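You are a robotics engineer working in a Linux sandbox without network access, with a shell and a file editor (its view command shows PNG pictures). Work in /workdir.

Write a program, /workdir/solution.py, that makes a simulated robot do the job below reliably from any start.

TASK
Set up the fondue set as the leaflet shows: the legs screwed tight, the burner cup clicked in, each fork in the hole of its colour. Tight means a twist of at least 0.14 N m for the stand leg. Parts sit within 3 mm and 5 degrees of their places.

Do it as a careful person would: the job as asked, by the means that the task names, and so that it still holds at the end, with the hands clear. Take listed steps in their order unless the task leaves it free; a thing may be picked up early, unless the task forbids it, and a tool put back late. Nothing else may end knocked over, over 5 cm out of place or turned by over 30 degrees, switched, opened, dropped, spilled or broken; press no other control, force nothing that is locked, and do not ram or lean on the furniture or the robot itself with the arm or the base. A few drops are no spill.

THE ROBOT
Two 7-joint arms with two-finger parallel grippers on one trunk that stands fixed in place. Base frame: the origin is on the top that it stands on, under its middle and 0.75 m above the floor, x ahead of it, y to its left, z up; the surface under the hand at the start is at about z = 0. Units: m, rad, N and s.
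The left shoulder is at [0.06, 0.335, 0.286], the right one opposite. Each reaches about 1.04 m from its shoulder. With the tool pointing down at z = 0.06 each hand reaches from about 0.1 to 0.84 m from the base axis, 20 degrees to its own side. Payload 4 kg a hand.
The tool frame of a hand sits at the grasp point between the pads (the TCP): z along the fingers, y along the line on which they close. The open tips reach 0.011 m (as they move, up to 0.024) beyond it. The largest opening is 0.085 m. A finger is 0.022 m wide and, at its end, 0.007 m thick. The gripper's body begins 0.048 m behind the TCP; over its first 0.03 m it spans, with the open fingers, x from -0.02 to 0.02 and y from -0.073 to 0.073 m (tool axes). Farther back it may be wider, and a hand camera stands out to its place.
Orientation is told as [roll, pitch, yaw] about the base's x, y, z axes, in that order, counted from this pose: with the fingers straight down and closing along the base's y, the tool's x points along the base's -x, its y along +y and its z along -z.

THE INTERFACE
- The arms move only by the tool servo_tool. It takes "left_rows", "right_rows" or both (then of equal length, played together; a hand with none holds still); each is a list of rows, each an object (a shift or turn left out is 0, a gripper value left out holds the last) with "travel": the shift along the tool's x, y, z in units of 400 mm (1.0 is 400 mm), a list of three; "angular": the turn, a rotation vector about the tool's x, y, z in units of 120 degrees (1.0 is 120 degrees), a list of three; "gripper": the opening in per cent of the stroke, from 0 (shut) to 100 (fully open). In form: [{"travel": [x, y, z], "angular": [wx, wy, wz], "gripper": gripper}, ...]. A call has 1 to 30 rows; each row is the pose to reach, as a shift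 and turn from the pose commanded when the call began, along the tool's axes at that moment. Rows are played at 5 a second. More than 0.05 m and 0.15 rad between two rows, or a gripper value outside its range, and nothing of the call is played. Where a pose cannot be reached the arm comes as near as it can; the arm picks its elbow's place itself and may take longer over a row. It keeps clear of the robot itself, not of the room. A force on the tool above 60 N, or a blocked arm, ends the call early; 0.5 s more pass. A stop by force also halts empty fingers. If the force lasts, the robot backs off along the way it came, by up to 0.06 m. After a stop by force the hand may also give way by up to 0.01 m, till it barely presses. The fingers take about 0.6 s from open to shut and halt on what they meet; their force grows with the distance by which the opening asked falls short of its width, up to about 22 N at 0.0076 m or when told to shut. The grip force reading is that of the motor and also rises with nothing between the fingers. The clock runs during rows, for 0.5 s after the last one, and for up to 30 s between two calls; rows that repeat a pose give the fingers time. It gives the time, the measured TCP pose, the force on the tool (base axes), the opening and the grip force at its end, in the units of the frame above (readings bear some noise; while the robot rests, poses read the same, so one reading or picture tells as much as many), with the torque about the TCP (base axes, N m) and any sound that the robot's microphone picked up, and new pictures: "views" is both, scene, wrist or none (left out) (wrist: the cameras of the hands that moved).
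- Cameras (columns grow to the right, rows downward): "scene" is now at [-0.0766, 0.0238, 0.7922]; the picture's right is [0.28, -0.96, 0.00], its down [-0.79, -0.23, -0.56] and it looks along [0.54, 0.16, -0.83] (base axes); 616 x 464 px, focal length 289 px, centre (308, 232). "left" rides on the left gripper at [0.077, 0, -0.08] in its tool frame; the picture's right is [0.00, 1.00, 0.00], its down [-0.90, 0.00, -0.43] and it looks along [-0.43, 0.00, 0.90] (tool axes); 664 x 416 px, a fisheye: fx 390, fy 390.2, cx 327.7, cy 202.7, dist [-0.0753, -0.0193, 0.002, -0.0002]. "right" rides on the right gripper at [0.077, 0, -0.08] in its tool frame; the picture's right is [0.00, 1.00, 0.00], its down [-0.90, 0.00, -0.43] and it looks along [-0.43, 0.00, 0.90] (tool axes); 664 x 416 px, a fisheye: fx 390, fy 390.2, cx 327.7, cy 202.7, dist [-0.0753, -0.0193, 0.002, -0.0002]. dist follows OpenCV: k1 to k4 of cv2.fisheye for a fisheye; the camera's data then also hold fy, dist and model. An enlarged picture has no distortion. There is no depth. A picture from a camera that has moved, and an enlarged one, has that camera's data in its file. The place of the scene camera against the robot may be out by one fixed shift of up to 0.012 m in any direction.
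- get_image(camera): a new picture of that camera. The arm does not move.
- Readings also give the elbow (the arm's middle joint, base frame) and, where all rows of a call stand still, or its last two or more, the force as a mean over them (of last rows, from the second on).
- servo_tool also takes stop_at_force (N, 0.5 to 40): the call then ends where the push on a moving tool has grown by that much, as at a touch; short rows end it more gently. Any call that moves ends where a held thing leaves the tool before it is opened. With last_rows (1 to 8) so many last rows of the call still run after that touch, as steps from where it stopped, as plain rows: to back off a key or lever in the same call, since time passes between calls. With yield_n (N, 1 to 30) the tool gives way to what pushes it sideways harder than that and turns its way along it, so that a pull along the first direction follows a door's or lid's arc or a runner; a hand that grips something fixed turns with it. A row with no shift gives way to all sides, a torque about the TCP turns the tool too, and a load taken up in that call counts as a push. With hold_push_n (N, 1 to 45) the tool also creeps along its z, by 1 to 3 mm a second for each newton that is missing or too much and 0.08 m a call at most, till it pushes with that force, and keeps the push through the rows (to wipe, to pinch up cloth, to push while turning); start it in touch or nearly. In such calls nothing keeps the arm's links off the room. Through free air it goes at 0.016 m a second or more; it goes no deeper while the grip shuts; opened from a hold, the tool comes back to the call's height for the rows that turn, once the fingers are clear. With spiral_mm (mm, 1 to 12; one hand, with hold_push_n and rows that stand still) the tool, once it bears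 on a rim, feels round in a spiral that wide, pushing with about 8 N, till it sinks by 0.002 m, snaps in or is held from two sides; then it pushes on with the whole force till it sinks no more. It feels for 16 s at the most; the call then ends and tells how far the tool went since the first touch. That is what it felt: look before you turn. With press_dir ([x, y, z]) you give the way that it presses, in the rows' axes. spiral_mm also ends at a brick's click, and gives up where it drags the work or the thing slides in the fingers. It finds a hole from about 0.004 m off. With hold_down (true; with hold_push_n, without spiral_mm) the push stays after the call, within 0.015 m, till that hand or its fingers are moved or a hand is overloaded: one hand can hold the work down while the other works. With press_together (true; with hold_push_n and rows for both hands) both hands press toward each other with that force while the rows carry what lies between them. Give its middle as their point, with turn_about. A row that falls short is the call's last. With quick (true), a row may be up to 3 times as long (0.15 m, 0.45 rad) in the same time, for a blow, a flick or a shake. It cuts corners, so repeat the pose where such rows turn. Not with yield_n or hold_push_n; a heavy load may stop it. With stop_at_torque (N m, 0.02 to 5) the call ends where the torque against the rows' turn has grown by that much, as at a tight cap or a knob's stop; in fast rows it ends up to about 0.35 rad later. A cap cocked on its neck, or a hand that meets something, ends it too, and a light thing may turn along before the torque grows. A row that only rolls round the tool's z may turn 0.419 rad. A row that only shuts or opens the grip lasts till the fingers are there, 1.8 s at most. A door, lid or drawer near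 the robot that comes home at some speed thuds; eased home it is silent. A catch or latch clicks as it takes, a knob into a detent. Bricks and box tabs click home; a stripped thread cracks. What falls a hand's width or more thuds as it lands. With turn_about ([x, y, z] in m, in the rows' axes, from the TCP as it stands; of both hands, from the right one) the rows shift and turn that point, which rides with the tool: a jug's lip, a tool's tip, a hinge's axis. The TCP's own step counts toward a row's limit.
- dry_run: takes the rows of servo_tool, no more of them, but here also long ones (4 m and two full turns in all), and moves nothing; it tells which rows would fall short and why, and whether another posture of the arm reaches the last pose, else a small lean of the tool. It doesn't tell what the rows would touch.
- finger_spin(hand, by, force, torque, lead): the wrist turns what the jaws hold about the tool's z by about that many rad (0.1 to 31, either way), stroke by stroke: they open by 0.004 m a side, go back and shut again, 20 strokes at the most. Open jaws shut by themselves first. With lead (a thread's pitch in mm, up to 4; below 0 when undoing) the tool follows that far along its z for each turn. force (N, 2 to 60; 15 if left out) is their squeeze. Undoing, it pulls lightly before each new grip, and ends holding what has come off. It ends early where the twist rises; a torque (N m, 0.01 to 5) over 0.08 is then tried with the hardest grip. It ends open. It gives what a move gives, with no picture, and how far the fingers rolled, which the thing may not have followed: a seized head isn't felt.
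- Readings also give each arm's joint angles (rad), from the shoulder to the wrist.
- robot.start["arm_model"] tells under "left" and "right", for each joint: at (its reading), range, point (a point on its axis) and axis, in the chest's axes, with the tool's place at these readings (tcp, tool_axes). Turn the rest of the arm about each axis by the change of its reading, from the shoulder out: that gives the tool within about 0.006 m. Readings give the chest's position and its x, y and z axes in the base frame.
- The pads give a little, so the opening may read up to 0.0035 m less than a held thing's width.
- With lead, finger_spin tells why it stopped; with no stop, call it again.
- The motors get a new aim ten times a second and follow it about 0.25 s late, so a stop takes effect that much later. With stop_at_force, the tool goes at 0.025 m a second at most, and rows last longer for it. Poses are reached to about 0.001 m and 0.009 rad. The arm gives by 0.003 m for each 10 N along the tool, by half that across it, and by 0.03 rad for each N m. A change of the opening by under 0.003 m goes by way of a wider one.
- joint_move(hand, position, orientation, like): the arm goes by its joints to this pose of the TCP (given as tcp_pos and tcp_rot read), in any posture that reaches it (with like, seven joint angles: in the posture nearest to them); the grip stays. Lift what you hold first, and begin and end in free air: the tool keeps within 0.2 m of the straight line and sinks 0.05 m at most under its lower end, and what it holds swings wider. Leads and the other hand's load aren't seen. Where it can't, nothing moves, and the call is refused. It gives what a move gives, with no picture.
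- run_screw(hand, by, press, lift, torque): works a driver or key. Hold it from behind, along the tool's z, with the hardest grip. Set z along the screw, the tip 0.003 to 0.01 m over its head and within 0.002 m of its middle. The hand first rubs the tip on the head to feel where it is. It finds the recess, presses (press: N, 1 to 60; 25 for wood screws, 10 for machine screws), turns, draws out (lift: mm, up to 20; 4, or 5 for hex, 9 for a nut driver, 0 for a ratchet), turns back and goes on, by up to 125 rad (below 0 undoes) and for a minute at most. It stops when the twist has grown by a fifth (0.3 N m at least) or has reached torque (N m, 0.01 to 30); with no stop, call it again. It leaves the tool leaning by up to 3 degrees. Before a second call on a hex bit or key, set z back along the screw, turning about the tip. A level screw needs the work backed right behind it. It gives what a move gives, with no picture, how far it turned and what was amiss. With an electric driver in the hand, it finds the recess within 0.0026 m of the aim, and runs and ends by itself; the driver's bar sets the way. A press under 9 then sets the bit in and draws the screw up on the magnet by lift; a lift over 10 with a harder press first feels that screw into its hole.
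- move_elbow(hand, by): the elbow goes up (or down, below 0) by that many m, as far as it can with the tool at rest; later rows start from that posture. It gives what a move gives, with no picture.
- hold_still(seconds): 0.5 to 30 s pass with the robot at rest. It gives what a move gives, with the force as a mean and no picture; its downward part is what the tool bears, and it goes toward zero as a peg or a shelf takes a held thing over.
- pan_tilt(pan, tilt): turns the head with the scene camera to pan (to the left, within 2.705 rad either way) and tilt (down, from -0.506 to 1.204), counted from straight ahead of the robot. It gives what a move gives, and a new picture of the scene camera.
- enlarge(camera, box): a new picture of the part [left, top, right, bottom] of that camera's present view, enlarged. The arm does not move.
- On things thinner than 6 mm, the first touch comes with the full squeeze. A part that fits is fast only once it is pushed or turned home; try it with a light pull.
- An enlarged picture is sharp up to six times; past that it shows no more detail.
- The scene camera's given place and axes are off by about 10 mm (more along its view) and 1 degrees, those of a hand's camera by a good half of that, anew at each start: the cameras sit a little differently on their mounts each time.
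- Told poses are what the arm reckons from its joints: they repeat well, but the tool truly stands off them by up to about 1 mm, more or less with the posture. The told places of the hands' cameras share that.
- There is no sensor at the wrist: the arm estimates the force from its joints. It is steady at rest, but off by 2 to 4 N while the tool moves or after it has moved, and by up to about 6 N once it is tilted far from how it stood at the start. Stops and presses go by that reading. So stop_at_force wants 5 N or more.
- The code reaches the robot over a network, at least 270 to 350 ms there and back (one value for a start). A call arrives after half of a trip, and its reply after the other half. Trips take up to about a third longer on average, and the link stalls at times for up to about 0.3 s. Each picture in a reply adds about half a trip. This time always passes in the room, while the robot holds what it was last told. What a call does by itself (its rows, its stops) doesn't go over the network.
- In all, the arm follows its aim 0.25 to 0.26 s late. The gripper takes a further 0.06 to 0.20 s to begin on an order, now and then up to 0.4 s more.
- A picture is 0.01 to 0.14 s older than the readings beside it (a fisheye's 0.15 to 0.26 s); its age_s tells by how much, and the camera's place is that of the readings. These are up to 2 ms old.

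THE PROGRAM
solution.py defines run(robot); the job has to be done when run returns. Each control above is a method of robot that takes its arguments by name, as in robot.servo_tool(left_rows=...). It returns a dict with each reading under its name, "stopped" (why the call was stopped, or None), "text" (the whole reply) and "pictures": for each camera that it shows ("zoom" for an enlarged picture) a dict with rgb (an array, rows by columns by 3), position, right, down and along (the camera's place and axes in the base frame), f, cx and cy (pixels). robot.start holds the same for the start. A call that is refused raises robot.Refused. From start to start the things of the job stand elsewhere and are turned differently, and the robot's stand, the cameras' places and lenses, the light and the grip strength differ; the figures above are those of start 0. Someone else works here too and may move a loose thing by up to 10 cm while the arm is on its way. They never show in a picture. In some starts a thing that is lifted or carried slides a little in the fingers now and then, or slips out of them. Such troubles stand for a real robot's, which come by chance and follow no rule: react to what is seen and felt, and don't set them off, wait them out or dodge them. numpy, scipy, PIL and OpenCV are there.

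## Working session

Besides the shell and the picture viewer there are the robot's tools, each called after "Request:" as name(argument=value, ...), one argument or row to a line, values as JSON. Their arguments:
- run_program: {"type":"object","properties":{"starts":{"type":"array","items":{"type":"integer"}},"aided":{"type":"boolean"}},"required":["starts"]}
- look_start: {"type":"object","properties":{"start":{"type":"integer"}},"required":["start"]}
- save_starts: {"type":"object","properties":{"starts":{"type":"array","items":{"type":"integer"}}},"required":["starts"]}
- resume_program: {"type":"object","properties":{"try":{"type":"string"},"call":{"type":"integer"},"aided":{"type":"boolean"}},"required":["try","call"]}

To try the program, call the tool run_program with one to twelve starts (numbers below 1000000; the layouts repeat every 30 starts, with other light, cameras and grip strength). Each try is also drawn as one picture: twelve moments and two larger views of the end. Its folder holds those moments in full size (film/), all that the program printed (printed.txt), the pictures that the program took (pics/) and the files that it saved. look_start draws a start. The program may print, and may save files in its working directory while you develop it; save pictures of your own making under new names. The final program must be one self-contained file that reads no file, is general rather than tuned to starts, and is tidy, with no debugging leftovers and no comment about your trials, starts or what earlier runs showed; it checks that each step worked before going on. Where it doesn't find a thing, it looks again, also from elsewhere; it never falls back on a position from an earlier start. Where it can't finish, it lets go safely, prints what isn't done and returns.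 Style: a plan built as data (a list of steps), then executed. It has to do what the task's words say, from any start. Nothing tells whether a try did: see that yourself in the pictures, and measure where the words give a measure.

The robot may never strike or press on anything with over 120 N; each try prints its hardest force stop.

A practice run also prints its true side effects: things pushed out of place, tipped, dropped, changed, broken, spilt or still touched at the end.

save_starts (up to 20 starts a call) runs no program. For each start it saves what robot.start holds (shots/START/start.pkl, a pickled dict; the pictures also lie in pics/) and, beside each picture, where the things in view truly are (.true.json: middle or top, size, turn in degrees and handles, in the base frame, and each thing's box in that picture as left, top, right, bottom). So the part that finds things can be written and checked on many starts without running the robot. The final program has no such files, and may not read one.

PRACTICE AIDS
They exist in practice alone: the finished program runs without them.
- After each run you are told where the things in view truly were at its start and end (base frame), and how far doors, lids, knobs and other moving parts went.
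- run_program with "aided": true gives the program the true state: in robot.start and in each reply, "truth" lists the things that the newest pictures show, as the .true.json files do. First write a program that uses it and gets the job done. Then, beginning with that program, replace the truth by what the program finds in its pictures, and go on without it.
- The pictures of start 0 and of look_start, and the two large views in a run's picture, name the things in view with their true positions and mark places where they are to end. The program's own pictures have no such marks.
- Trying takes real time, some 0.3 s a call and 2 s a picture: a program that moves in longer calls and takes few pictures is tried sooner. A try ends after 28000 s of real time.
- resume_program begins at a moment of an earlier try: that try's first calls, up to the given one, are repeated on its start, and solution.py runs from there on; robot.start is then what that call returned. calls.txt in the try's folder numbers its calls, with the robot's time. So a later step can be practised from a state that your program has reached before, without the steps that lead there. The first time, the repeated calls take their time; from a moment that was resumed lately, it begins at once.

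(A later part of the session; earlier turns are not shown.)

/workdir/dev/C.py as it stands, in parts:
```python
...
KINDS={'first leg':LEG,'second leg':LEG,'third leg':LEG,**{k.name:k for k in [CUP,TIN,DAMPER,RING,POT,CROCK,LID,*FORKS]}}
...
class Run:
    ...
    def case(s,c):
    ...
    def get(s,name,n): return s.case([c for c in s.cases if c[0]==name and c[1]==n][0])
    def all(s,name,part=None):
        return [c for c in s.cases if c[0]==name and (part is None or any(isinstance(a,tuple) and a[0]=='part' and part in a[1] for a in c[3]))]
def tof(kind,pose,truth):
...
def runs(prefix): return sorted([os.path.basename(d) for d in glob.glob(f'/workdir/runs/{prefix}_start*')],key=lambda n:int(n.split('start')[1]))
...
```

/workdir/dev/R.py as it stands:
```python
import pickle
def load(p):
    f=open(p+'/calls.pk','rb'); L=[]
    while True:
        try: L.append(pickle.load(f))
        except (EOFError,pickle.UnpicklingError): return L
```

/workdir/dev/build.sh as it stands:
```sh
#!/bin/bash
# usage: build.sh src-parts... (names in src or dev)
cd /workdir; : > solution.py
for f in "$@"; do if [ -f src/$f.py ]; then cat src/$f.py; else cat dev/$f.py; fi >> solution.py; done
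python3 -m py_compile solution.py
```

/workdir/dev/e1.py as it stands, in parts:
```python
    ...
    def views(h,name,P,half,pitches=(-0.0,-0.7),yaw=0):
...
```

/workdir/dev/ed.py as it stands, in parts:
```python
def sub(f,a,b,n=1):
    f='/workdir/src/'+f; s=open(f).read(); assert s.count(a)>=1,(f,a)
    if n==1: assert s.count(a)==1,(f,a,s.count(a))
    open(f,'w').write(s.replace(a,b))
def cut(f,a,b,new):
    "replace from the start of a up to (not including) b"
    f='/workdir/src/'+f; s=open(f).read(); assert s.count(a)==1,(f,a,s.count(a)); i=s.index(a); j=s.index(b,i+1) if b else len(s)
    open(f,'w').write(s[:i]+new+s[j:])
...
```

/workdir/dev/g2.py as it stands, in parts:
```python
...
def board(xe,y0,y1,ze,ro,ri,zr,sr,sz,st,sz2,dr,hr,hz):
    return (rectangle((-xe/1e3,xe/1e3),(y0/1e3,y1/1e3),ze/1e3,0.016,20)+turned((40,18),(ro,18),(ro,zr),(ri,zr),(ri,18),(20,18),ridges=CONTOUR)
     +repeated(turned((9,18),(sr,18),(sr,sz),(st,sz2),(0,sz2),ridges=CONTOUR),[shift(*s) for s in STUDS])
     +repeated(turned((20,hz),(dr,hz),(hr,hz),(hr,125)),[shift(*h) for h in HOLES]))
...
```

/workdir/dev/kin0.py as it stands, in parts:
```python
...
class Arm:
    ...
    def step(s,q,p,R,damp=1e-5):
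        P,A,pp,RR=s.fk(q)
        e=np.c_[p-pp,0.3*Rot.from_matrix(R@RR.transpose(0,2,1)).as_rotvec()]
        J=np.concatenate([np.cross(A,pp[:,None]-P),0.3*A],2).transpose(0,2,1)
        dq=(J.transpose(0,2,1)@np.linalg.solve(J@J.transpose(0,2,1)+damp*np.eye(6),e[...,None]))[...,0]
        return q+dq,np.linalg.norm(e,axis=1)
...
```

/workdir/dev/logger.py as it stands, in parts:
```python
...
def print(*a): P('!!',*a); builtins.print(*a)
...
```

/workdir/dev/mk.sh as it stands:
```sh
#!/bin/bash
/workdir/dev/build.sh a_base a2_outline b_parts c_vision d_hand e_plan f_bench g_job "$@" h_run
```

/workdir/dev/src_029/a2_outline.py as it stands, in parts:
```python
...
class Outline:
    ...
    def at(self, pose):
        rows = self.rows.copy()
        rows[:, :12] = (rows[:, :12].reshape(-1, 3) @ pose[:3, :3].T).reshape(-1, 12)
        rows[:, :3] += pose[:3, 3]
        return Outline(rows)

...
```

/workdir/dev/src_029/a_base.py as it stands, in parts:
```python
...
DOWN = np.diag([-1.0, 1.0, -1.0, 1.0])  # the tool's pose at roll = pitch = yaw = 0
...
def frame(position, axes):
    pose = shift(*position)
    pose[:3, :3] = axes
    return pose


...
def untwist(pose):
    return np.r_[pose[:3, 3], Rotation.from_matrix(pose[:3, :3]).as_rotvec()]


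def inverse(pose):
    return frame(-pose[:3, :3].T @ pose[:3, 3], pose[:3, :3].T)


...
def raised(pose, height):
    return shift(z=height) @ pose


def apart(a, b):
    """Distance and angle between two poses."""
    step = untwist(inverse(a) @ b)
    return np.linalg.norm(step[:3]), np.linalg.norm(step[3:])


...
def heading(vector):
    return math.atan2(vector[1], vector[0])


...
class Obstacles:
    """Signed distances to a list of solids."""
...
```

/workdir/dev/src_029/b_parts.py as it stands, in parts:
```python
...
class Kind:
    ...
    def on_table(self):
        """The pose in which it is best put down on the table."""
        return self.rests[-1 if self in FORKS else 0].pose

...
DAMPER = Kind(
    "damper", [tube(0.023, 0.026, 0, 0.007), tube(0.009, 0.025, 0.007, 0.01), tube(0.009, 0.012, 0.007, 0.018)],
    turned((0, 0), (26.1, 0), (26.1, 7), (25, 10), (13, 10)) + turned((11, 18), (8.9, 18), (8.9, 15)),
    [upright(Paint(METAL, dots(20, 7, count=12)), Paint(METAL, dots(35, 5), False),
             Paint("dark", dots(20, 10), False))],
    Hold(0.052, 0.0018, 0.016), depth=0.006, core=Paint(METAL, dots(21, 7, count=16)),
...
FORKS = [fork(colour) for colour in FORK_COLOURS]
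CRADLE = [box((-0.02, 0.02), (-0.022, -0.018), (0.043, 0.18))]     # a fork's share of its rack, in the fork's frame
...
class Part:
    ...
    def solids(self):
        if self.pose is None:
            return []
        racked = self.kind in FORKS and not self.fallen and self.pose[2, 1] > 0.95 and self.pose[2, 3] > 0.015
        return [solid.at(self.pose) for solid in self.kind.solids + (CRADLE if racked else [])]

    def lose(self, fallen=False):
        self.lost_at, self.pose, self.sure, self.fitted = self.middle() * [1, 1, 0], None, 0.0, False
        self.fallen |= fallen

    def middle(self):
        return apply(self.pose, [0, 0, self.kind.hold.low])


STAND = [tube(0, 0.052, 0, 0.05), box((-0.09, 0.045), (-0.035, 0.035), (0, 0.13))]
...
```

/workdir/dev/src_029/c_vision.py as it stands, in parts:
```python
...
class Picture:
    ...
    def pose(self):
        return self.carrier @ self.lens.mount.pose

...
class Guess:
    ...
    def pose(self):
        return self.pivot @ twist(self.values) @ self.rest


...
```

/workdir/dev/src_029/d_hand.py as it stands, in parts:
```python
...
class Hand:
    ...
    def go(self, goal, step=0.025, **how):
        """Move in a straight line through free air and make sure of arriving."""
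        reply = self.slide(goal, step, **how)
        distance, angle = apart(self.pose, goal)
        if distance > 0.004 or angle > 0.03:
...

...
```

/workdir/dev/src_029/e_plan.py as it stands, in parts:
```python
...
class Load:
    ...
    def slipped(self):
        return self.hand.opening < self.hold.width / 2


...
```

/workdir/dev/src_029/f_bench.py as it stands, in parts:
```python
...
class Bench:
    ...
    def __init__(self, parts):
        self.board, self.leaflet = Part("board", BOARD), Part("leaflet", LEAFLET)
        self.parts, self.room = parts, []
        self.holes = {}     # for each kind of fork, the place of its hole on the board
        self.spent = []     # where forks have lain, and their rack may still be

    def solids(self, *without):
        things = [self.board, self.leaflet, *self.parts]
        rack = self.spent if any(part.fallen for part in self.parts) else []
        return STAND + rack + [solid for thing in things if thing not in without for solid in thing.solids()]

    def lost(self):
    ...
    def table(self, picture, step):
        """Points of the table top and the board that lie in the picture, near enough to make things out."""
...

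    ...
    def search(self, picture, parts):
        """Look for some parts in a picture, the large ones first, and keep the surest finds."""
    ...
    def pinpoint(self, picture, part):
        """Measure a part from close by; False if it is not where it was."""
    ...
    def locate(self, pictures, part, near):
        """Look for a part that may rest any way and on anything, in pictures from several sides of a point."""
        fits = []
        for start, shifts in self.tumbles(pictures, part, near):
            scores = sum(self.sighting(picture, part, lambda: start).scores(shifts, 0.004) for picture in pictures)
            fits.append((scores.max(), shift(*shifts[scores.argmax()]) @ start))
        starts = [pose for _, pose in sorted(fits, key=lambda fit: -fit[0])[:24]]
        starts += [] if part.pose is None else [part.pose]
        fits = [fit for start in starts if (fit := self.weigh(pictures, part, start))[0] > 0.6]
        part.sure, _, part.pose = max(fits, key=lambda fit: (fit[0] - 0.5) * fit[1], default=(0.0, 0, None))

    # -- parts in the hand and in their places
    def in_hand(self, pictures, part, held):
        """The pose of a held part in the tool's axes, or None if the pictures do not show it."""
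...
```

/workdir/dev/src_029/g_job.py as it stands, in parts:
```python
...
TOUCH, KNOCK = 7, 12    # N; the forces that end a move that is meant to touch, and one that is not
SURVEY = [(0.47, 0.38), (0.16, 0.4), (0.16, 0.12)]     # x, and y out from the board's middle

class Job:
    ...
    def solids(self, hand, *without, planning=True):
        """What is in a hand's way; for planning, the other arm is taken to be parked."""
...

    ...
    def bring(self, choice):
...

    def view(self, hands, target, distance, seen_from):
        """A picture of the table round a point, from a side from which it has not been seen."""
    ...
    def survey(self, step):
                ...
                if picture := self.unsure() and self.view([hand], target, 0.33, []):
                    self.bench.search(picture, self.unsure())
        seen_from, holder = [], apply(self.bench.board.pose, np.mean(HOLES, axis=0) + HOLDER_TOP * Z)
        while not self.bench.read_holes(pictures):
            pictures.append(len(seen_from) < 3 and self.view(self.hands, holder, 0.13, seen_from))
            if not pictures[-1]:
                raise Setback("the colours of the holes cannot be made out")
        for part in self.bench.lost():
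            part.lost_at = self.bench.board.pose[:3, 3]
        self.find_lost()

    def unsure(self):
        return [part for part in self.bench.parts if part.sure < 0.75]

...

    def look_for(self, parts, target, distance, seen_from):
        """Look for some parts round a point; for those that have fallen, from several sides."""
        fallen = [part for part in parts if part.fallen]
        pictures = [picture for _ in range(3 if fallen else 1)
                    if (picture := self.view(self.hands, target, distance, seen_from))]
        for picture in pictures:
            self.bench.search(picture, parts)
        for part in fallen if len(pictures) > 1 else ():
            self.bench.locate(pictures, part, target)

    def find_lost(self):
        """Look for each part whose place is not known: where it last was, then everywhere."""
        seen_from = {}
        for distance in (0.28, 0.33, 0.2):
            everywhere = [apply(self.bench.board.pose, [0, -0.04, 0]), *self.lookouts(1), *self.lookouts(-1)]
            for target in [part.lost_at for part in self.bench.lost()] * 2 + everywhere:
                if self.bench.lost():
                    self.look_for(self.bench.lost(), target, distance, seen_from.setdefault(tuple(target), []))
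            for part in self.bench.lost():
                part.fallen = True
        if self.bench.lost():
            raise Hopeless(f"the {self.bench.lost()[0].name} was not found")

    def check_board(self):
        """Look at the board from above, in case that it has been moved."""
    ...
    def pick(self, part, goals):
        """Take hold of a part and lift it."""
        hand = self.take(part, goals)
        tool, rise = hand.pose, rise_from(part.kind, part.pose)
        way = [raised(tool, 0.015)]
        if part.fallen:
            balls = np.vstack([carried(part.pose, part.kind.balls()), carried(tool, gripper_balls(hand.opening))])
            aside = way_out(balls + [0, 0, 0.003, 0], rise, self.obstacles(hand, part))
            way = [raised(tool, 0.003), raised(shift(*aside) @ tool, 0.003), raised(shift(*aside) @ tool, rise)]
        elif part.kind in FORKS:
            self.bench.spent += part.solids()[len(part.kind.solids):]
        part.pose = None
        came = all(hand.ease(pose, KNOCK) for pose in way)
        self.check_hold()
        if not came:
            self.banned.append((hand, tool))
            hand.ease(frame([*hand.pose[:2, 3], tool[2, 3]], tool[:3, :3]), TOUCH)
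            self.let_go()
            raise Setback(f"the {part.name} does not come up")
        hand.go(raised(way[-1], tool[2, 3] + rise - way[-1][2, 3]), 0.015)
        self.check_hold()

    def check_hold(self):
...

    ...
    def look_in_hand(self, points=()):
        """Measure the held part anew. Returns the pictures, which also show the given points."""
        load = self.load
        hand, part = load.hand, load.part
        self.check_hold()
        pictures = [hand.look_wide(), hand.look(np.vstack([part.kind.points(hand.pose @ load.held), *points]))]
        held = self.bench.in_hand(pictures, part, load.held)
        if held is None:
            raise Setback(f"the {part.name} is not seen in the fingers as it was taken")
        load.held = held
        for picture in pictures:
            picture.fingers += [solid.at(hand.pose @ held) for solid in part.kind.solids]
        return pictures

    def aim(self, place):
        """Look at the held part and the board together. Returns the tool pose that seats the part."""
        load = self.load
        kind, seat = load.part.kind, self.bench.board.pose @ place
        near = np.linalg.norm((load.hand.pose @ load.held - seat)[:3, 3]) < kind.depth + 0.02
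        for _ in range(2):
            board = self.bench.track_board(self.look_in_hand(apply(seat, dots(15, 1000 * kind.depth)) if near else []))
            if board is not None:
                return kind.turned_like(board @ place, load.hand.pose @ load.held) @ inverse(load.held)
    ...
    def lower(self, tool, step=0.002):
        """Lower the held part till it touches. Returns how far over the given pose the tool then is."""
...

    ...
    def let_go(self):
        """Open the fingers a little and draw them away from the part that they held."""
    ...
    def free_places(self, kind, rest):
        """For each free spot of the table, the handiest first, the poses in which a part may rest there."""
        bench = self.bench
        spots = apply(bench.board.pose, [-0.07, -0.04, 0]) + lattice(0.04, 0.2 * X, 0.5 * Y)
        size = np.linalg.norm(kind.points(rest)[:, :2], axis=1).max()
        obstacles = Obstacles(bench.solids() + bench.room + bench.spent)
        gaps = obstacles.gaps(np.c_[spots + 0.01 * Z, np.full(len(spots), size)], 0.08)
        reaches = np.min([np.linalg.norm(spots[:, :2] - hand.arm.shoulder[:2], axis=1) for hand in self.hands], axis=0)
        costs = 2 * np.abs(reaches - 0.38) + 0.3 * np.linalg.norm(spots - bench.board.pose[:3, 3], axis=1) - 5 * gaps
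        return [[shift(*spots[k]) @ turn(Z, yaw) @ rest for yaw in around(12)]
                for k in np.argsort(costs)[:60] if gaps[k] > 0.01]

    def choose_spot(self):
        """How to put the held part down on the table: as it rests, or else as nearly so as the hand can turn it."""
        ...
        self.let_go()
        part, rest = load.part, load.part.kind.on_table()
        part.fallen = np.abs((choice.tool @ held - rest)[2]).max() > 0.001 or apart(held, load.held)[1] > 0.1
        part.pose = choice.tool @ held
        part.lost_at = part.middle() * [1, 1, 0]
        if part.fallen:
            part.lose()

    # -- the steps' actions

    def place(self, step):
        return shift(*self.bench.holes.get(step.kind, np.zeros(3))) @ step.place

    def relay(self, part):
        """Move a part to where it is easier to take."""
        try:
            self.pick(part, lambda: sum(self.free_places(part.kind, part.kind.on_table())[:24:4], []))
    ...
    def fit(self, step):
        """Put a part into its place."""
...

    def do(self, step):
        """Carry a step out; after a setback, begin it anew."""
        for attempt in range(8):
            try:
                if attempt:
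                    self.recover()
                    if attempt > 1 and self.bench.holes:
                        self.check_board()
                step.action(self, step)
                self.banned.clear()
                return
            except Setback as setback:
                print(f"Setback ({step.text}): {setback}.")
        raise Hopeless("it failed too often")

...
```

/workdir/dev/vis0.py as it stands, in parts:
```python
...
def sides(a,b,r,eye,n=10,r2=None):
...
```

```bash
cd /workdir/dev; cat > _a.py <<'E'
from C import *
np.set_printoptions(precision=1,suppress=True,linewidth=200)
for name in runs('028')+runs('029'):
    r=Run(name); c=r.all('review')[0]; T={}
    for n in [0]+list(range(1,c[1])):
        d=r.start if n==0 else r.calls[n][3]
        for t in (d.get('truth') or []) if isinstance(d,dict) else []: T[t['name']]=t
    ax=[];lat=[];yw=[]
    for nm,pose,*_ in c[2][2:]:
        if 'fork' in nm:
            t,e=tof(KINDS[nm],pose,list(T.values())); e=pose[:3,:3].T@e; ax.append(e[2]); lat.append(e[0]); yw.append((np.degrees(heading(pose[:,2]))-t['yaw']+45)%90-45)
    print(name[4:],np.array(ax),np.array(lat),np.array(yw))
E
python3 _a.py
```

```text
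start0 [ 1.3 -0.4  0.1 -0.5  1.8  0.6] [0.5 0.5 0.7 0.5 0.5 1. ] [ 0.4  0.3  0.1  0.4  0.4 -0.1]
start2 [2.2 1.2 0.1 1.8 1.4 0.8] [-0.5 -0.3 -0.7 -0.2 -0.1 -0.6] [0.1 0.6 0.  0.6 0.6 0.1]
start3 [-0.4  1.2  0.3  0.4  0.3  0.4] [-0.9 -0.7  0.7 -0.8 -0.8  0.7] [-0.6 -0.4 -0.9 -0.2 -0.3 -0.9]
start5 [0.7 1.1 1.4 0.9 1.1 0.7] [ 0.7 -0.   1.  -1.1 -0.5  0.2] [-0.5 -0.2 -0.5 -0.2 -0.1 -0.5]
start7 [0.7 0.8 1.3 0.7 1.  0.9] [-0.1 -0.2 -0.3 -0.1  0.  -0.3] [ 0.2  0.1 -0.5  0.2  0.2 -0.4]
start8 [-1.   0.8 -0.9 -0.5 -0.1 -0.5] [-0.4 -0.8 -0.2 -0.2 -1.2  0.1] [-0.6 -0.3 -0.7 -0.6 -0.4 -0.6]
start10 [ 1.1 -0.9  0.6  1.6  1.9  0.1] [1.9 0.1 1.2 1.2 1.2 1.3] [-0.1  0.1  0.2  0.5  0.6 -0. ]
start13 [0.6 1.5 0.2 0.6 0.7 2. ] [-1.  -1.1 -1.2 -0.8 -1.  -0.4] [-0.   0.1 -0.3  0.3  0.2  0.2]
start16 [ 0.6  0.1  0.8 -0.6  0.5  0.6] [ 0.3 -2.1  0.3 -2.1 -1.8  0.4] [-0.3 -0.2 -0.4  0.2  0.2 -0.4]
start19 [0.7 1.5 0.8 1.  2.2 0.7] [-1.3  1.8  1.3 -1.6 -1.3  1.4] [ 0.2 -0.2 -0.2  0.7  0.6 -0.2]
start22 [-1.  -1.1  1.2 -0.1  0.6  1. ] [0.5 0.7 0.4 0.5 0.5 0.6] [-0.4 -0.4 -0.8 -0.4 -0.4 -0.6]
start27 [ 1.9  0.8 -0.4  1.4  0.9  1.8] [-0.5 -1.   0.4 -1.6 -1.3 -0.7] [ 0.4  0.3 -0.   0.6  0.6  0.3]
start1 [-0.3  0.7  0.4  0.8  0.6  0.2] [-0.4 -0.4  0.9 -0.2 -0.1 -0.5] [-0.4 -0.4 -0.9 -0.  -0.1 -0.3]
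start4 [ 0.2  1.7 -0.   1.7  2.6  0.9] [ 0.6  0.   0.5 -0.3 -0.1  0.6] [-0.2  0.4 -0.2  0.4  0.4 -0.2]
start6 [1.5 1.8 0.2 1.  1.9 0.6] [-0.7 -0.1 -0.5 -0.1 -0.  -0.4] [-0.  -0.  -0.6  0.1  0.2 -0.3]
start9 [ 0.2 -0.4  1.5  0.4  0.8 -0.4] [-1.  -1.2  0.1 -0.9 -0.9  0.1] [-0.1 -0.2 -0.7 -0.1 -0.1 -0.6]
start11 [ 1.2 -0.3  1.2  1.6  0.2  1.6] [ 0.1 -0.7  0.1  0.2 -1.2  0.2] [0.  0.4 0.1 0.1 0.4 0. ]
start12 [ 1.   1.  -0.2  1.1  1.3  0. ] [-0.3 -0.2  0.9 -0.1  0.   1. ] [ 0.  -0.1 -0.3  0.   0.2 -0.3]
start14 [0.9 0.7 0.1 1.3 1.3 1.1] [0.2 1.1 0.  0.9 1.  0.1] [-0.7 -0.1 -0.8 -0.3 -0.2 -0.7]
start15 [2.4 1.6 2.4 1.7 2.1 2.2] [1.2 1.9 1.1 2.1 2.  1.1] [-0.3  0.2 -0.3  0.1  0.2 -0.4]
start17 [ 0.9  0.6  0.5  0.1 -0.2 -0.1] [ 0.4 -1.5  1.1 -0.5 -1.7  1.4] [ 0.2  0.6 -0.2  0.2  0.6 -0.1]
start18 [0.7 0.8 0.5 0.9 1.8 1.7] [-0.6 -0.4  0.2 -0.3 -0.3 -0.3] [-0.1 -0.1 -0.5  0.3  0.1 -0.4]
start20 [-0.5  1.2 -0.   0.5  0.9 -0.5] [-0.2 -0.5  0.3 -1.2 -0.4 -0. ] [-1.  -0.3 -0.9 -0.1 -0.2 -1. ]
start21 [1.9 1.7 1.4 1.  1.7 1.8] [-0.5 -0.1 -0.5 -0.7 -0.5 -0.5] [-0.4  0.  -0.3  0.   0.  -0.2]
```

```bash
cd /workdir/dev; cat > /tmp/x.py <<'E'
from ed import *
sub(B,"""        if self.pose is None:
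            return []
        racked = self.kind in FORKS and not self.fallen and self.pose[2, 1] > 0.95 and self.pose[2, 3] > 0.015
        return [solid.at(self.pose) for solid in self.kind.solids + (CRADLE if racked else [])]
""","""        return [] if self.pose is None else [solid.at(self.pose) for solid in self.kind.solids]
""")
sub(F,"""        self.spent = []     # where forks have lain, and their rack may still be
""","""        self.rack = []      # the solids of the rack in which the forks lie at first
""")
sub(F,"""        rack = self.spent if any(part.fallen for part in self.parts) else []
        return STAND + rack + [solid for thing in things if thing not in without for solid in thing.solids()]
""","""        return STAND + self.rack + [solid for thing in things if thing not in without for solid in thing.solids()]

    def note_rack(self):
        \"\"\"The rack is under the forks that lie level and clear of the table.\"\"\"
        forks = [part.pose for part in self.parts if part.kind in FORKS and part.pose is not None]
        self.rack = [solid.at(pose) for pose in forks if pose[2, 1] > 0.95 and pose[2, 3] > 0.015 for solid in CRADLE]
""")
sub(G,"""        elif part.kind in FORKS:
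            self.bench.spent += part.solids()[len(part.kind.solids):]
""","")
sub(G,"Obstacles(bench.solids() + bench.room + bench.spent)","Obstacles(bench.solids() + bench.room)")
sub(G,"""            part.lost_at = self.bench.board.pose[:3, 3]
        self.find_lost()
""","""            part.lost_at = self.bench.board.pose[:3, 3]
        self.find_lost()
        self.bench.note_rack()
""")
sub(F,"for part in self.parts if part.kind in FORKS and part.pose is not None]","for part in self.parts if part.kind in FORKS]")
sub(E,"""        return self.hand.opening < self.hold.width / 2
""","""        \"\"\"Whether the fingers have shut on nothing; a part that has only slid may be held by a thinner spot.\"\"\"
        return self.hand.opening < 0.0015
""")
cut(G,"    def look_for(self","    def find_lost(self)",'''    def views(self, target, distance, seen_from, count):
        return [picture for _ in range(count) if (picture := self.view(self.hands, target, distance, seen_from))]

    def look_for(self, parts, target, distance, seen_from):
        """Look for some parts round a point; for those that have fallen, from several sides."""
        fallen = [part for part in parts if part.fallen]
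        pictures = self.views(target, distance, seen_from, 3 if fallen else 1)
        for picture in pictures:
            self.bench.search(picture, parts)
        for part in fallen:
            self.bench.locate(pictures, part, target)
            if 0 < part.sure < SURE:    # a doubtful find counts only if it shows again from other sides
                first = part.middle()
                near = first * [1, 1, 0]
                self.bench.locate(self.views(near, 0.24, [picture.carrier for picture in pictures], 3), part, near)
                if part.sure < (0.6 if np.linalg.norm(part.middle() - first) < 0.01 else SURE):
                    part.pose, part.sure = None, 0.0

''')
sub(G,"if part.sure < 0.75]","if part.sure < SURE]")
sub(G,"SURVEY = [","SURE = 0.75             # a part that is made out this well needs no second look\nSURVEY = [")
sub(F,'''        """Look for a part that may rest any way and on anything, in pictures from several sides of a point."""
        fits = []
''','''        """Look for a part that may rest any way and on anything, in pictures from several sides of a point.
        An earlier find that they do not bear out is kept as a doubtful one."""
        if len(pictures) < 2:
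            return
        fits = []
''')
sub(F,"""        part.sure, _, part.pose = max(fits, key=lambda fit: (fit[0] - 0.5) * fit[1], default=(0.0, 0, None))
""","""        earlier = min(part.sure, 0.5), 0, part.pose
        part.sure, _, part.pose = max(fits, key=lambda fit: (fit[0] - 0.5) * fit[1], default=earlier)
""")
cut(G,"        load = self.load\n        for _ in range(3):\n            choice, held = self.choose_spot()","    # -- the steps' actions",'''        load = self.load
        for _ in range(3):
            choice, held, steady = self.choose_spot(), load.held, False
            self.bring(choice)
            with suppress(Setback):
                self.look_in_hand()
                steady = apart(held, load.held)[1] < 0.1
            if steady or held is load.held:
                break
        self.check_hold()
        load.hand.go(raised(choice.tool, 0.05))
        self.lower(raised(choice.tool, -0.004), 0.003)
        self.let_go()
        part = load.part
        part.pose, part.fallen = choice.tool @ held, False
        part.lost_at = part.middle() * [1, 1, 0]
        if not steady or np.abs((part.pose - part.kind.on_table())[2]).max() > 0.001:
            part.lose(fallen=True)

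''')
sub(G,'''    def do(self, step):
        """Carry a step out; after a setback, begin it anew."""
''','''    def look_afresh(self, step):
        """After several setbacks, trust neither the board's place nor how the step's part rests."""
        self.check_board()
        part = self.parts.get(step.part)
        if part and part.pose is not None and not part.fitted:
            part.lose(fallen=True)

    def do(self, step):
        """Carry a step out; after a setback, begin it anew."""
''')
sub(G,"""                    if attempt > 1 and self.bench.holes:
                        self.check_board()
""","""                if attempt > 1 and self.bench.holes:
                    self.look_afresh(step)
""")
E
PYTHONPATH=.:$PYTHONPATH python3 /tmp/x.py; grep -n "def do" -A22 ../src/g_job.py; awk 'length>120{print FILENAME": "FNR": "length}' ../src/*.py
```

```text
574:    def do(self, step):
575-        """Carry a step out; after a setback, begin it anew."""
576-        for attempt in range(8):
577-            try:
578-                if attempt:
579-                    self.recover()
580-                if attempt > 1 and self.bench.holes:
581-                    self.look_afresh(step)
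582-                step.action(self, step)
583-                self.banned.clear()
584-                return
585-            except Setback as setback:
586-                print(f"Setback ({step.text}): {setback}.")
587-        raise Hopeless("it failed too often")
588-
589-    def give_up(self):
590-        """Put down what is held, on a free spot or else right where it is, and clear the hands away."""
591-        with suppress(Setback, Hopeless):
592-            self.recover()
593-        with suppress(Setback):
594-            if self.load:
595-                self.lower(shift(), 0.004)
596-                self.let_go()
```

```bash
cd /workdir; grep -H '^   locate' runs/028_start*/out.txt | grep -v 'None at None' | sed -E 's/runs\/028_start//; s/\/out.txt: +locate//; s/ cpu [0-9]+.*//; s/ search / /' | awk '{for(i=1;i<=NF;i++) if($i=="->" && $(i+1)<0.78) print}' | cut -c1-125; grep -h '^   locate' runs/028_start*/out.txt | grep -vc 'None at None'; cd dev; ./mk.sh logger; export OMP_NUM_THREADS=1 OPENBLAS_NUM_THREADS=1; (timeout 560 python3 t3.py a 0 1 2 3 4 5 6 7 8 9 10 11 12 13 14 > /tmp/a.txt 2>&1 &  timeout 560 python3 t3.py b 15 16 17 18 19 20 21 22 23 24 25 26 27 28 29 > /tmp/b.txt 2>&1; wait); cat /tmp/a.txt /tmp/b.txt | paste - - | cut -c1-120
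```

```text
0 #206 third leg 0.59 -> 0.69 err [-0.1 -0.1 -0.6] lean 92.9/93 at [-190.7 -228.2    9.9]
0 #764 purple fork 0.00 -> 0.76 err [-0.9 -4.2  5.0] lean 85.6/90 at [116.0  10.6  13.3]
10 #56 first leg 0.57 -> 0.65 err [-0.7 -0.5  0.0] lean 93.4/93 at [-44.1 -76.1  28.6]
10 #225 green fork 0.94 -> 0.75 err [1.5 1.7 5.6] lean 96.2/90 at [  63.1 -396.2   24.3]
13 #253 third leg 0.64 -> 0.75 err [-0.8  0.3 -0.5] lean 93.8/93 at [-30.9 405.0  10.1]
13 #357 third leg 0.70 -> 0.77 err [ 0.4 -0.1 -1.7] lean 93.4/93 at [-31.7 462.6   8.8]
13 #497 third leg 0.71 -> 0.75 err [ 0.2 -0.6  1.5] lean 94.9/93 at [-31.8 461.9  12.3]
13 #614 third leg 0.65 -> 0.76 err [0.2 0.1 0.3] lean 94.2/93 at [-31.8 401.2  10.9]
13 #652 third leg 0.62 -> 0.77 err [-0.6  0.3  0.0] lean 93.6/93 at [-32.2 470.6  10.6]
13 #860 third leg 0.75 -> 0.77 err [-0.5  0.3  0.9] lean 93.3/93 at [-34.2 461.9  11.5]
13 #1004 third leg 0.65 -> 0.76 err [-0.6 -0.2  1.3] lean 94.2/93 at [-33.9 461.2  12.0]
19 #202 third leg 0.62 -> 0.72 err [-0.7 -0.5  1.7] lean 93.7/93 at [-71.5 168.6  12.3]
19 #280 third leg 0.73 -> 0.72 err [-3.6 -0.1  2.0] lean 92.8/93 at [-113.3  253.3   12.5]
2 #126 second leg 0.62 -> 0.72 err [ 0.5 -1.3 -0.5] lean 92.9/93 at [-170.1    0.6   10.0]
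22 #133 second leg 0.67 -> 0.75 err [-0.5  0.6  0.2] lean 94.0/94 at [-46.4  61.5  28.9]
27 #52 first leg 0.67 -> 0.73 err [-0.1 -0.8 -1.0] lean 92.9/93 at [-204.3  -30.0    9.5]
27 #627 lid 0.00 -> 0.62 err [ 4.3 -0.6 17.1] lean 142.8/148 at [   8.3 -132.5   56.1]
27 #976 green fork 0.00 -> 0.72 err [-34.6  35.8  85.7] lean 151.9/31 at [ -45.2 -125.2  191.8]
27 #998 green fork 0.00 -> 0.74 err [0.3 0.7 0.3] lean 31.6/31 at [ -31.5 -138.5  159.3]
27 #1061 green fork 0.00 -> 0.76 err [-6.0 12.1 -6.8] lean 20.0/30 at [ -34.2 -132.9  153.8]
27 #1137 green fork 0.00 -> 0.63 err [ 4.3 58.1 48.6] lean 54.2/17 at [ -23.0 -120.2  186.5]
27 #1159 green fork 0.00 -> 0.74 err [0.0 0.2 1.5] lean 18.0/17 at [ -21.3 -149.3  150.5]
3 #508 pot ring 0.88 -> 0.77 err [-0.9  0.5  1.7] lean 1.6/0 yaw 34.9/-175.0 at [-205.8  152.4    4.1]
3 #749 green fork 0.66 -> 0.71 err [ 1.0 -0.5 -0.4] lean 88.5/90 at [-187.8  -53.8    6.4]
7 #128 second leg 0.62 -> 0.74 err [0.4 1.1 1.4] lean 93.7/93 at [48.2 -3.8 30.1]
8 #134 second leg 0.00 -> 0.63 err [-1.5 -1.4  0.4] lean 84.1/83 at [-150.2  -45.5   16.5]
125
start 0 16: The fondue set is set up.	   t 1672 calls 390 cpu 29
start 1 16: The fondue set is set up.	   t 1739 calls 409 cpu 30
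start 2 16: The fondue set is set up.	   t 1711 calls 405 cpu 30
start 3 16: The fondue set is set up.	   t 1690 calls 403 cpu 24
start 4 16: The fondue set is set up.	   t 1680 calls 399 cpu 23
start 5 16: The fondue set is set up.	   t 1708 calls 402 cpu 31
start 6 16: The fondue set is set up.	   t 1629 calls 384 cpu 25
start 7 16: The fondue set is set up.	   t 1642 calls 389 cpu 26
start 8 16: The fondue set is set up.	   t 1696 calls 399 cpu 28
start 9 16: The fondue set is set up.	   t 1643 calls 381 cpu 26
start 10 16: The fondue set is set up.	   t 1725 calls 411 cpu 30
start 11 16: The fondue set is set up.	   t 1719 calls 407 cpu 30
start 12 16: The fondue set is set up.	   t 1672 calls 393 cpu 28
start 13 16: The fondue set is set up.	   t 1737 calls 411 cpu 32
start 14 16: The fondue set is set up.	   t 1665 calls 395 cpu 25
start 15 16: The fondue set is set up.	   t 1696 calls 402 cpu 27
start 16 16: The fondue set is set up.	   t 1774 calls 425 cpu 30
start 17 16: The fondue set is set up.	   t 1671 calls 394 cpu 26
start 18 16: The fondue set is set up.	   t 1699 calls 397 cpu 29
start 19 16: The fondue set is set up.	   t 1721 calls 412 cpu 24
start 20 16: The fondue set is set up.	   t 1701 calls 397 cpu 25
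start 21 16: The fondue set is set up.	   t 1672 calls 392 cpu 26
start 22 16: The fondue set is set up.	   t 1676 calls 391 cpu 27
start 23 16: The fondue set is set up.	   t 1705 calls 406 cpu 27
start 24 16: The fondue set is set up.	   t 1709 calls 398 cpu 25
start 25 16: The fondue set is set up.	   t 1642 calls 385 cpu 27
start 26 16: The fondue set is set up.	   t 1748 calls 420 cpu 32
start 27 16: The fondue set is set up.	   t 1659 calls 385 cpu 27
start 28 16: The fondue set is set up.	   t 1658 calls 387 cpu 27
start 29 16: The fondue set is set up.	   t 1757 calls 417 cpu 32
```

```bash
cd /workdir/dev; cat > _a.py <<'E'
from J import *
r=Run('029_start9')
b,(pic,part),truth=r.get('pinpoint',317); b.pinpoint(pic,part); pose=part.pose
d=r.calls[323][3]; tool=frame(d['right_tcp_pos'],Rotation.from_euler('xyz',d['right_tcp_rot']).as_matrix())@DOWN
held=inverse(tool)@pose
c=[c for c in r.all('locate') if c[1]==333][0]; b,(pics,part,near),truth=r.case(c)
for p in pics:
    h=b.in_hand([p],part,held); print(p.n,None if h is None else untwist(inverse(held)@h)*[1e3,1e3,1e3,57,57,57], tof(DAMPER,p.carrier@h,p.truth)[1] if h is not None else '')
E
python3 _a.py
```

```text
328 [ -1.1   0.4 -15.3  -0.1  -0.   -0. ] [-0.5 -0.2  0.2]
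330 [ -0.4   0.2 -14.7  -0.2  -0.7  -0. ] [-0.3  0.6  0.9]
333 [ -0.8   0.3 -15.1  -0.1  -0.2  -0. ] [-0.1  0.5 -0.4]
```

```bash
cd /workdir/dev; cat t_legs.py; python3 t_legs.py 029; export OMP_NUM_THREADS=1 OPENBLAS_NUM_THREADS=1; (timeout 500 python3 t4.py a 3 4 'red fork,purple fork' > /tmp/a.txt 2>&1 &  timeout 500 python3 t4.py b 4 2 'damper,burner cup,crock' > /tmp/b.txt 2>&1; wait); cat /tmp/a.txt /tmp/b.txt | cut -c1-200
```

```text
import sys,re,glob,numpy as np
for d in sorted(glob.glob(f'/workdir/runs/{sys.argv[1]}_start*'),key=lambda n:int(n.split('start')[1])):
    L=open(d+'/out.txt').read().split('\n'); print(d.split('/')[-1]); step=''; prev=[]; line=''
    for l in L:
        if l.startswith('=='): step=l[3:].split(' #')[0]
        if 'leg' not in step: continue
        w=l.split()
        if w[:1]==['confirm'] and step.startswith('put'):
            if line: print(line)
            m=re.search(r'leg (\S+) z69',l); line='  on %s:'%(m and m.group(1))
        if step.startswith('tight'):
            if w[:1]==['cheapest_grasp']: line+=' '+w[2][0].upper()
            if w[:1]==['nip']: line+=' [%s %s %s]'%(w[2][0],' '.join(x.split('/')[0][1:] for x in w[3:9]),w[10])
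            if w[:1]==['!!']: line+=' SETBACK'
            if w[:1]==['track_board']: v=re.findall(r'-?\d+\.\d',l.split('[')[1].split(']')[0]); line+=' b(%s,%s,%s)'%(v[0],v[1],v[5])
    print(line)
029_start1
  on 55.0: L b(-0.6,-0.0,0.0) [T 6.0 5.5 4.0 4.4 5.3 9.6 54.0] [T 6.0 6.0 5.3 4.0 5.3 9.6 54.0] b(0.1,0.1,-0.0)
  on 53.0: R b(-0.2,0.2,-0.0) [T 5.5 6.0 5.5 4.0 4.4 0.0 53.0] [T 5.3 5.5 6.0 5.3 4.0 0.0 53.0] b(-0.3,0.1,0.0)
  on -17.0: R b(-0.5,-0.5,0.1) [T 4.9 5.3 6.0 6.0 5.3 0.0 -17.0] [T 4.0 5.3 6.0 6.0 5.3 9.6 -17.0] b(-0.1,-0.4,-0.1)
029_start4
  on 75.0: L b(-0.3,-0.5,0.0) [F 5.6 5.9 5.9 4.8 4.0 0.0 74.0] [T 4.0 5.3 5.9 5.6 4.8 0.0 74.0] [T 4.0 5.3 5.9 5.6 4.8 0.0 74.0] b(-0.3,1.1,-0.1)
  on -161.0: R b(0.2,0.7,-0.0) [T 5.6 5.9 5.3 4.0 4.0 9.7 -161.0] [T 4.3 5.6 5.9 5.6 4.3 9.7 -161.0] b(0.1,0.4,0.1)
  on 127.0: R b(-0.3,-0.3,0.1) [F 5.6 5.9 5.6 4.8 4.0 0.0 127.0] [T 4.0 5.3 5.9 5.6 4.8 0.0 127.0] [T 4.0 5.3 5.9 5.9 4.8 0.0 127.0] b(-0.4,0.1,-0.0)
029_start6
  on -48.0: R b(0.2,-0.2,-0.0) [T 5.2 5.6 6.0 5.6 4.0 9.6 -48.0] [T 4.8 5.6 6.0 5.6 4.0 9.6 -48.0] b(0.2,-0.0,0.1)
  on -70.0: L b(-0.2,0.0,0.1) [T 5.2 5.6 6.0 5.6 4.0 9.6 -71.0] [T 4.8 5.6 6.0 5.6 4.0 9.6 -71.0] b(0.8,0.1,-0.1)
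  on -159.0: L b(-0.4,0.2,0.2) [T 6.0 5.2 4.0 4.8 5.6 0.0 -159.0] [T 6.0 5.6 4.4 4.8 5.6 0.4 -159.0] b(-0.1,0.0,-0.0)
029_start9
  on -24.0: R b(0.3,-0.2,0.1) [T 4.8 4.8 5.5 5.8 5.5 0.1 -22.0] [T 4.8 4.1 5.2 5.8 5.5 9.1 -24.0] b(-0.4,0.1,-0.1)
  on -32.0: R b(0.5,-0.0,-0.1) [T 4.8 4.1 4.5 5.5 5.8 0.1 -32.0] [T 5.5 4.8 4.5 5.5 5.8 0.1 -32.0] b(-0.5,0.2,0.1)
  on -50.0: R b(-0.2,-0.1,0.2) [T 4.8 5.2 5.8 5.8 5.2 9.4 -48.0] [T 4.5 4.5 5.5 5.8 5.5 9.4 -51.0] b(-0.1,0.7,-0.0)
029_start11
  on -166.0: L b(-0.4,-0.6,-0.0) [T 5.9 5.2 4.1 4.8 5.5 9.9 -166.0] [T 5.9 5.5 4.8 4.8 5.5 9.2 -166.0] b(0.1,0.2,0.0)
  on -26.0: L b(0.6,0.0,-0.0) [F 5.2 5.5 5.9 5.5 4.5 9.5 -26.0] [T 4.5 5.5 5.9 5.5 4.5 9.2 -26.0] [T 4.5 5.5 5.9 5.5 4.5 9.5 -26.0] b(0.0,0.2,-0.1)
  on 37.0: R b(-0.2,0.3,-0.0) [T 4.1 4.5 5.5 5.9 5.5 9.9 37.0] [T 4.8 4.5 5.5 5.9 5.5 9.9 37.0] b(0.0,0.3,-0.0)
029_start12
  on -166.0: R b(-0.9,0.2,0.1) [T 5.5 4.5 4.1 4.8 5.5 9.1 -166.0] [T 5.8 5.5 4.5 4.8 5.5 9.4 -166.0] b(0.1,-0.2,-0.1)
  on -102.0: R b(0.4,0.1,-0.0) [T 5.8 5.2 4.1 4.1 4.5 0.1 -103.0] [T 5.2 5.8 5.5 4.8 4.5 0.1 -103.0] b(-0.4,0.4,-0.1)
  on -92.0: L b(0.3,0.4,0.2) [T 5.8 5.5 4.1 4.1 4.8 0.5 -92.0] [T 5.5 5.8 5.5 4.5 4.8 0.5 -92.0] b(-0.0,0.2,-0.1)
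029_start14
  on 160.0: R b(0.3,-0.6,-0.3) [T 4.7 3.9 4.7 5.5 5.8 9.5 160.0] [T 5.5 4.3 4.7 5.5 5.8 9.5 160.0] b(-0.7,0.5,0.0)
  on 129.0: R b(-0.6,0.2,0.1) [T 5.8 5.1 3.9 3.9 5.1 0.3 129.0] [T 5.8 5.8 5.1 3.9 5.1 9.1 129.0] b(-0.1,0.1,-0.0)
  on 139.0: L b(-0.2,-0.5,0.2) [T 5.8 5.1 3.9 4.3 5.5 0.3 139.0] [T 5.8 5.5 4.7 4.3 5.5 9.1 139.0] b(0.0,0.7,0.0)
029_start15
  on 176.0: L b(-1.3,-0.8,-0.2) [T 5.7 6.1 5.7 5.0 4.6 0.2 175.0] [T 5.4 6.1 5.7 5.0 4.6 0.2 175.0] b(0.0,0.1,-0.0)
  on -33.0: R b(0.4,-0.6,-0.2) [T 5.7 4.6 4.2 5.4 6.1 0.2 -33.0] [T 6.1 5.4 4.2 5.4 6.1 0.2 -33.0] b(-0.3,0.1,0.0)
  on -112.0: R b(1.4,0.2,-0.1) [T 5.7 5.0 4.2 5.0 5.7 0.6 -112.0] [T 6.1 5.7 4.6 5.0 5.7 0.6 -112.0] b(0.0,0.1,0.1)
029_start17
  on -122.0: R b(-0.1,0.5,-0.1) [T 6.1 5.2 4.0 4.9 5.5 9.6 -122.0] [T 6.1 5.5 4.3 4.9 5.5 9.6 -122.0] b(-0.3,0.0,-0.1)
  on -137.0: R b(0.8,-0.2,-0.1) [T 6.1 5.2 4.0 4.3 5.5 9.6 -137.0] [T 6.1 5.5 4.9 4.3 5.5 9.6 -137.0] b(0.0,-0.3,-0.0)
  on 157.0: R b(0.8,-0.8,0.0) [T 5.2 4.0 4.3 5.5 6.1 9.9 157.0] [T 5.5 4.9 4.3 5.5 6.1 9.9 157.0] b(-0.5,0.2,0.1)
029_start18
  on 109.0: R b(0.4,-0.1,0.1) [T 6.1 5.7 4.4 4.4 5.7 9.3 109.0] [T 6.1 5.7 4.8 4.4 5.7 9.3 109.0] b(-0.5,-0.1,-0.1)
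  on 96.0: R b(0.2,-1.0,-0.1) [T 6.1 5.7 4.8 4.8 5.7 9.3 96.0] [T 6.1 5.7 4.8 4.4 5.7 9.3 96.0] b(-0.4,-0.2,-0.1)
  on -164.0: L b(0.3,1.3,0.0) [T 6.1 5.7 4.8 4.1 5.1 9.3 -164.0] [T 5.7 6.1 5.1 4.1 5.1 9.3 -164.0] b(-0.0,-0.4,0.2)
029_start20
  on 146.0: L b(-0.2,0.1,-0.1) [T 5.3 3.9 3.9 5.3 6.0 9.1 146.0] [T 6.0 5.3 3.9 5.3 6.0 9.1 146.0] b(0.3,0.1,0.0)
029_start21
  on -164.0: L b(-0.6,-0.2,-0.0) [T 5.5 4.5 4.8 5.5 5.9 9.9 -164.0] [T 5.5 4.5 4.8 5.5 5.9 9.9 -164.0] b(0.2,0.3,0.0)
  on -40.0: R b(-0.0,0.6,0.1) [T 5.5 4.8 4.1 5.5 5.9 9.9 -40.0] [T 5.9 5.2 4.1 5.2 5.9 9.9 -40.0] b(-0.2,-0.2,-0.1)
  on 24.0: L b(-1.0,0.1,-0.1) [T 5.2 4.1 4.8 5.5 5.9 9.9 24.0] [T 5.5 4.5 4.8 5.5 5.9 9.9 24.0] b(1.1,1.0,0.3)
24 red fork 90 [ -64.0 -299.0    0.0] OK | take(r 9 tilt 0.38 slant 1.19) down 91 (tool 0.40) take(r 0 tilt 0.55 slant 1.02) down 0 (tool 1.02) [] t 215 cpu 9
2 purple fork 90 [ -26.0 -259.0    0.0] OK | take(r 0 tilt 0.38 slant 1.95) down 89 (tool 0.40) take(r 0 tilt 0.38 slant 1.19) down 0 (tool 1.19) [] t 181 cpu 9
26 red fork 90 [  -5.0 -341.0    0.0] OK | take(l 1 tilt 0.00 slant 1.57) down 90 (tool 0.08) take(l 0 tilt 0.66 slant 0.91) down 0 (tool 0.91) [] t 205 cpu 42
8 purple fork 90 [ -23.0 -298.0    0.0] OK | take(r 0 tilt 0.20 slant 1.37) down 0 (tool 1.37) [] t 115 cpu 1
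18 red fork 90 [-149.0 -282.0    0.0] OK | take(l 0 tilt 0.00 slant 1.57) down 90 (tool 0.08) take(l 0 tilt 0.75 slant 0.82) down 0 (tool 0.82) [] t 191 cpu 32
19 purple fork 90 [  49.0 -160.0   18.0] OK | take(l 6 tilt 0.20 slant 1.37) down 92 (tool 0.24) take(r 0 tilt 0.38 slant 1.19) down 0 (tool 1.19) [] t 195 cpu 15
11 red fork 90 [ -37.0 -209.0    0.0] OK | take(l 8 tilt 0.20 slant 1.37) down 92 (tool 0.24) take(r 0 tilt 0.38 slant 1.19) down 0 (tool 1.19) [] t 204 cpu 8
4 purple fork 90 [ -52.0 -275.0    0.0] OK | take(r 0 tilt 0.38 slant 1.19) down 0 (tool 1.19) [] t 108 cpu 1
/workdir/dev/t4.py:22: RuntimeWarning: invalid value encountered in arccos
  h=_pk(self,part,goals); EV.append('take(%s %s tilt %.2f slant %.2f)'%(h.name[0],[id(x) for x in [part.kind.hold,*part.kind.spares]].index(id(self.load.hold)),np.pi-lean(h.pose),np.arccos(-self.load.
21 burner cup 90 [-45.0  26.0  18.0] OK | take(l 0 tilt 0.89 slant 0.69) down 0 (tool 0.69) take(l 0 tilt 0.00 slant nan) down 0 (tool 0.00) [] t 146 cpu 9
28 burner cup 180 [-268.0  -45.0    0.0] OK | take(l 0 tilt 0.75 slant 2.39) down 68 (tool 1.20) take(r 0 tilt 0.00 slant 0.00) down 0 (tool 0.00) [] t 226 cpu 16
```

```bash
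cd /workdir/dev; tail -25 /tmp/outb.txt | cut -c1-150; grep -c . /tmp/outb.txt
```

```text
   choose_carry #864 NONE cpu 9.4 
   choose_carry #864 right cost 13.0 tilt 0.75 at [436.3 224.8  18.0] cpu 2.0 
   take #874 hold 0 opening 52.0 slant 2.39 
   way_out [0.0 0.0 0.0]
   choose_spot #878 lean 77 tool 1.04 at [436.3 210.6  32.3] 
   lower #887 short -4.2 F [0.0 0.0 0.0] 
   choose_carry #901 NONE cpu 7.3 
   choose_carry #901 NONE cpu 9.7 
   choose_carry #901 right cost 13.3 tilt 0.75 at [436.3 224.8  18.0] cpu 1.2 
   take #911 hold 0 opening 52.0 slant 2.39 
   way_out [0.0 0.0 0.0]
   choose_spot #915 lean 77 tool 1.04 at [436.3 210.6  32.6] 
   lower #921 short -4.2 F [0.0 0.0 0.0] 
   choose_carry #931 NONE cpu 7.3 
   choose_carry #931 NONE cpu 10.2 
   choose_carry #931 right cost 13.0 tilt 0.75 at [436.3 224.8  18.0] cpu 2.3 
   take #941 hold 0 opening 52.0 slant 2.39 
   way_out [0.0 0.0 0.0]
   choose_spot #945 lean 77 tool 1.04 at [436.3 210.6  32.8] 
   lower #954 short -4.2 F [0.0 0.0 0.0] 
   choose_carry #966 NONE cpu 9.4 
   choose_carry #966 NONE cpu 11.9 
   choose_carry #966 right cost 13.0 tilt 0.75 at [436.3 224.8  18.0] cpu 2.4 
   take #976 hold 0 opening 52.0 slant 2.39 
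   way_out [0.0 0.0 0.0]
191
```

```bash
cd /workdir; grep -H '^   locate.*damper' runs/02[78]_start*/out.txt | grep -v 'None at None' | sed -E 's/runs\///; s/\/out.txt: +locate//; s/ cpu [0-9]+.*//; s/ search / /' | cut -c1-125; grep -B1 -A3 'choose_spot' /tmp/outb.txt | head -5;  grep -h 'slipped' runs/02[0-9]_start*/printed.txt | sed 's/.*: the//' | sort | uniq -c | sort -rn | head -5
```

```text
028_start16 #427 damper 0.93 -> 0.87 err [-0.1 -1.0 -0.4] lean 0.4/0 at [-72.9 -39.1  19.4]
028_start3 #411 damper 0.63 -> 0.90 err [-0.7  0.7 -0.4] lean 176.1/177 at [  39.5 -382.5   33.8]
028_start3 #452 damper 0.90 -> 0.91 err [-1.5  0.4 -0.1] lean 1.6/0 at [-136.8 -479.1    1.7]
   way_out [0.0 0.0 0.0]
   choose_spot #34 lean 0 tool 0.69 at [187.5 -16.5  28.2] 
   lower #40 short -4.2 F [0.0 0.0 0.0] 
   choose_carry #42 left cost 2.1 tilt 0.00 at [179.8 -16.8   0.0] cpu 1.5 
   lower #62 short -4.0 F [0.0 0.0 0.0] 
     12  burner cup has slipped from the fingers.
      9  pot ring has slipped from the fingers.
      9  damper has slipped from the fingers.
      8  pot has slipped from the fingers.
      7  purple fork has slipped from the fingers.
```

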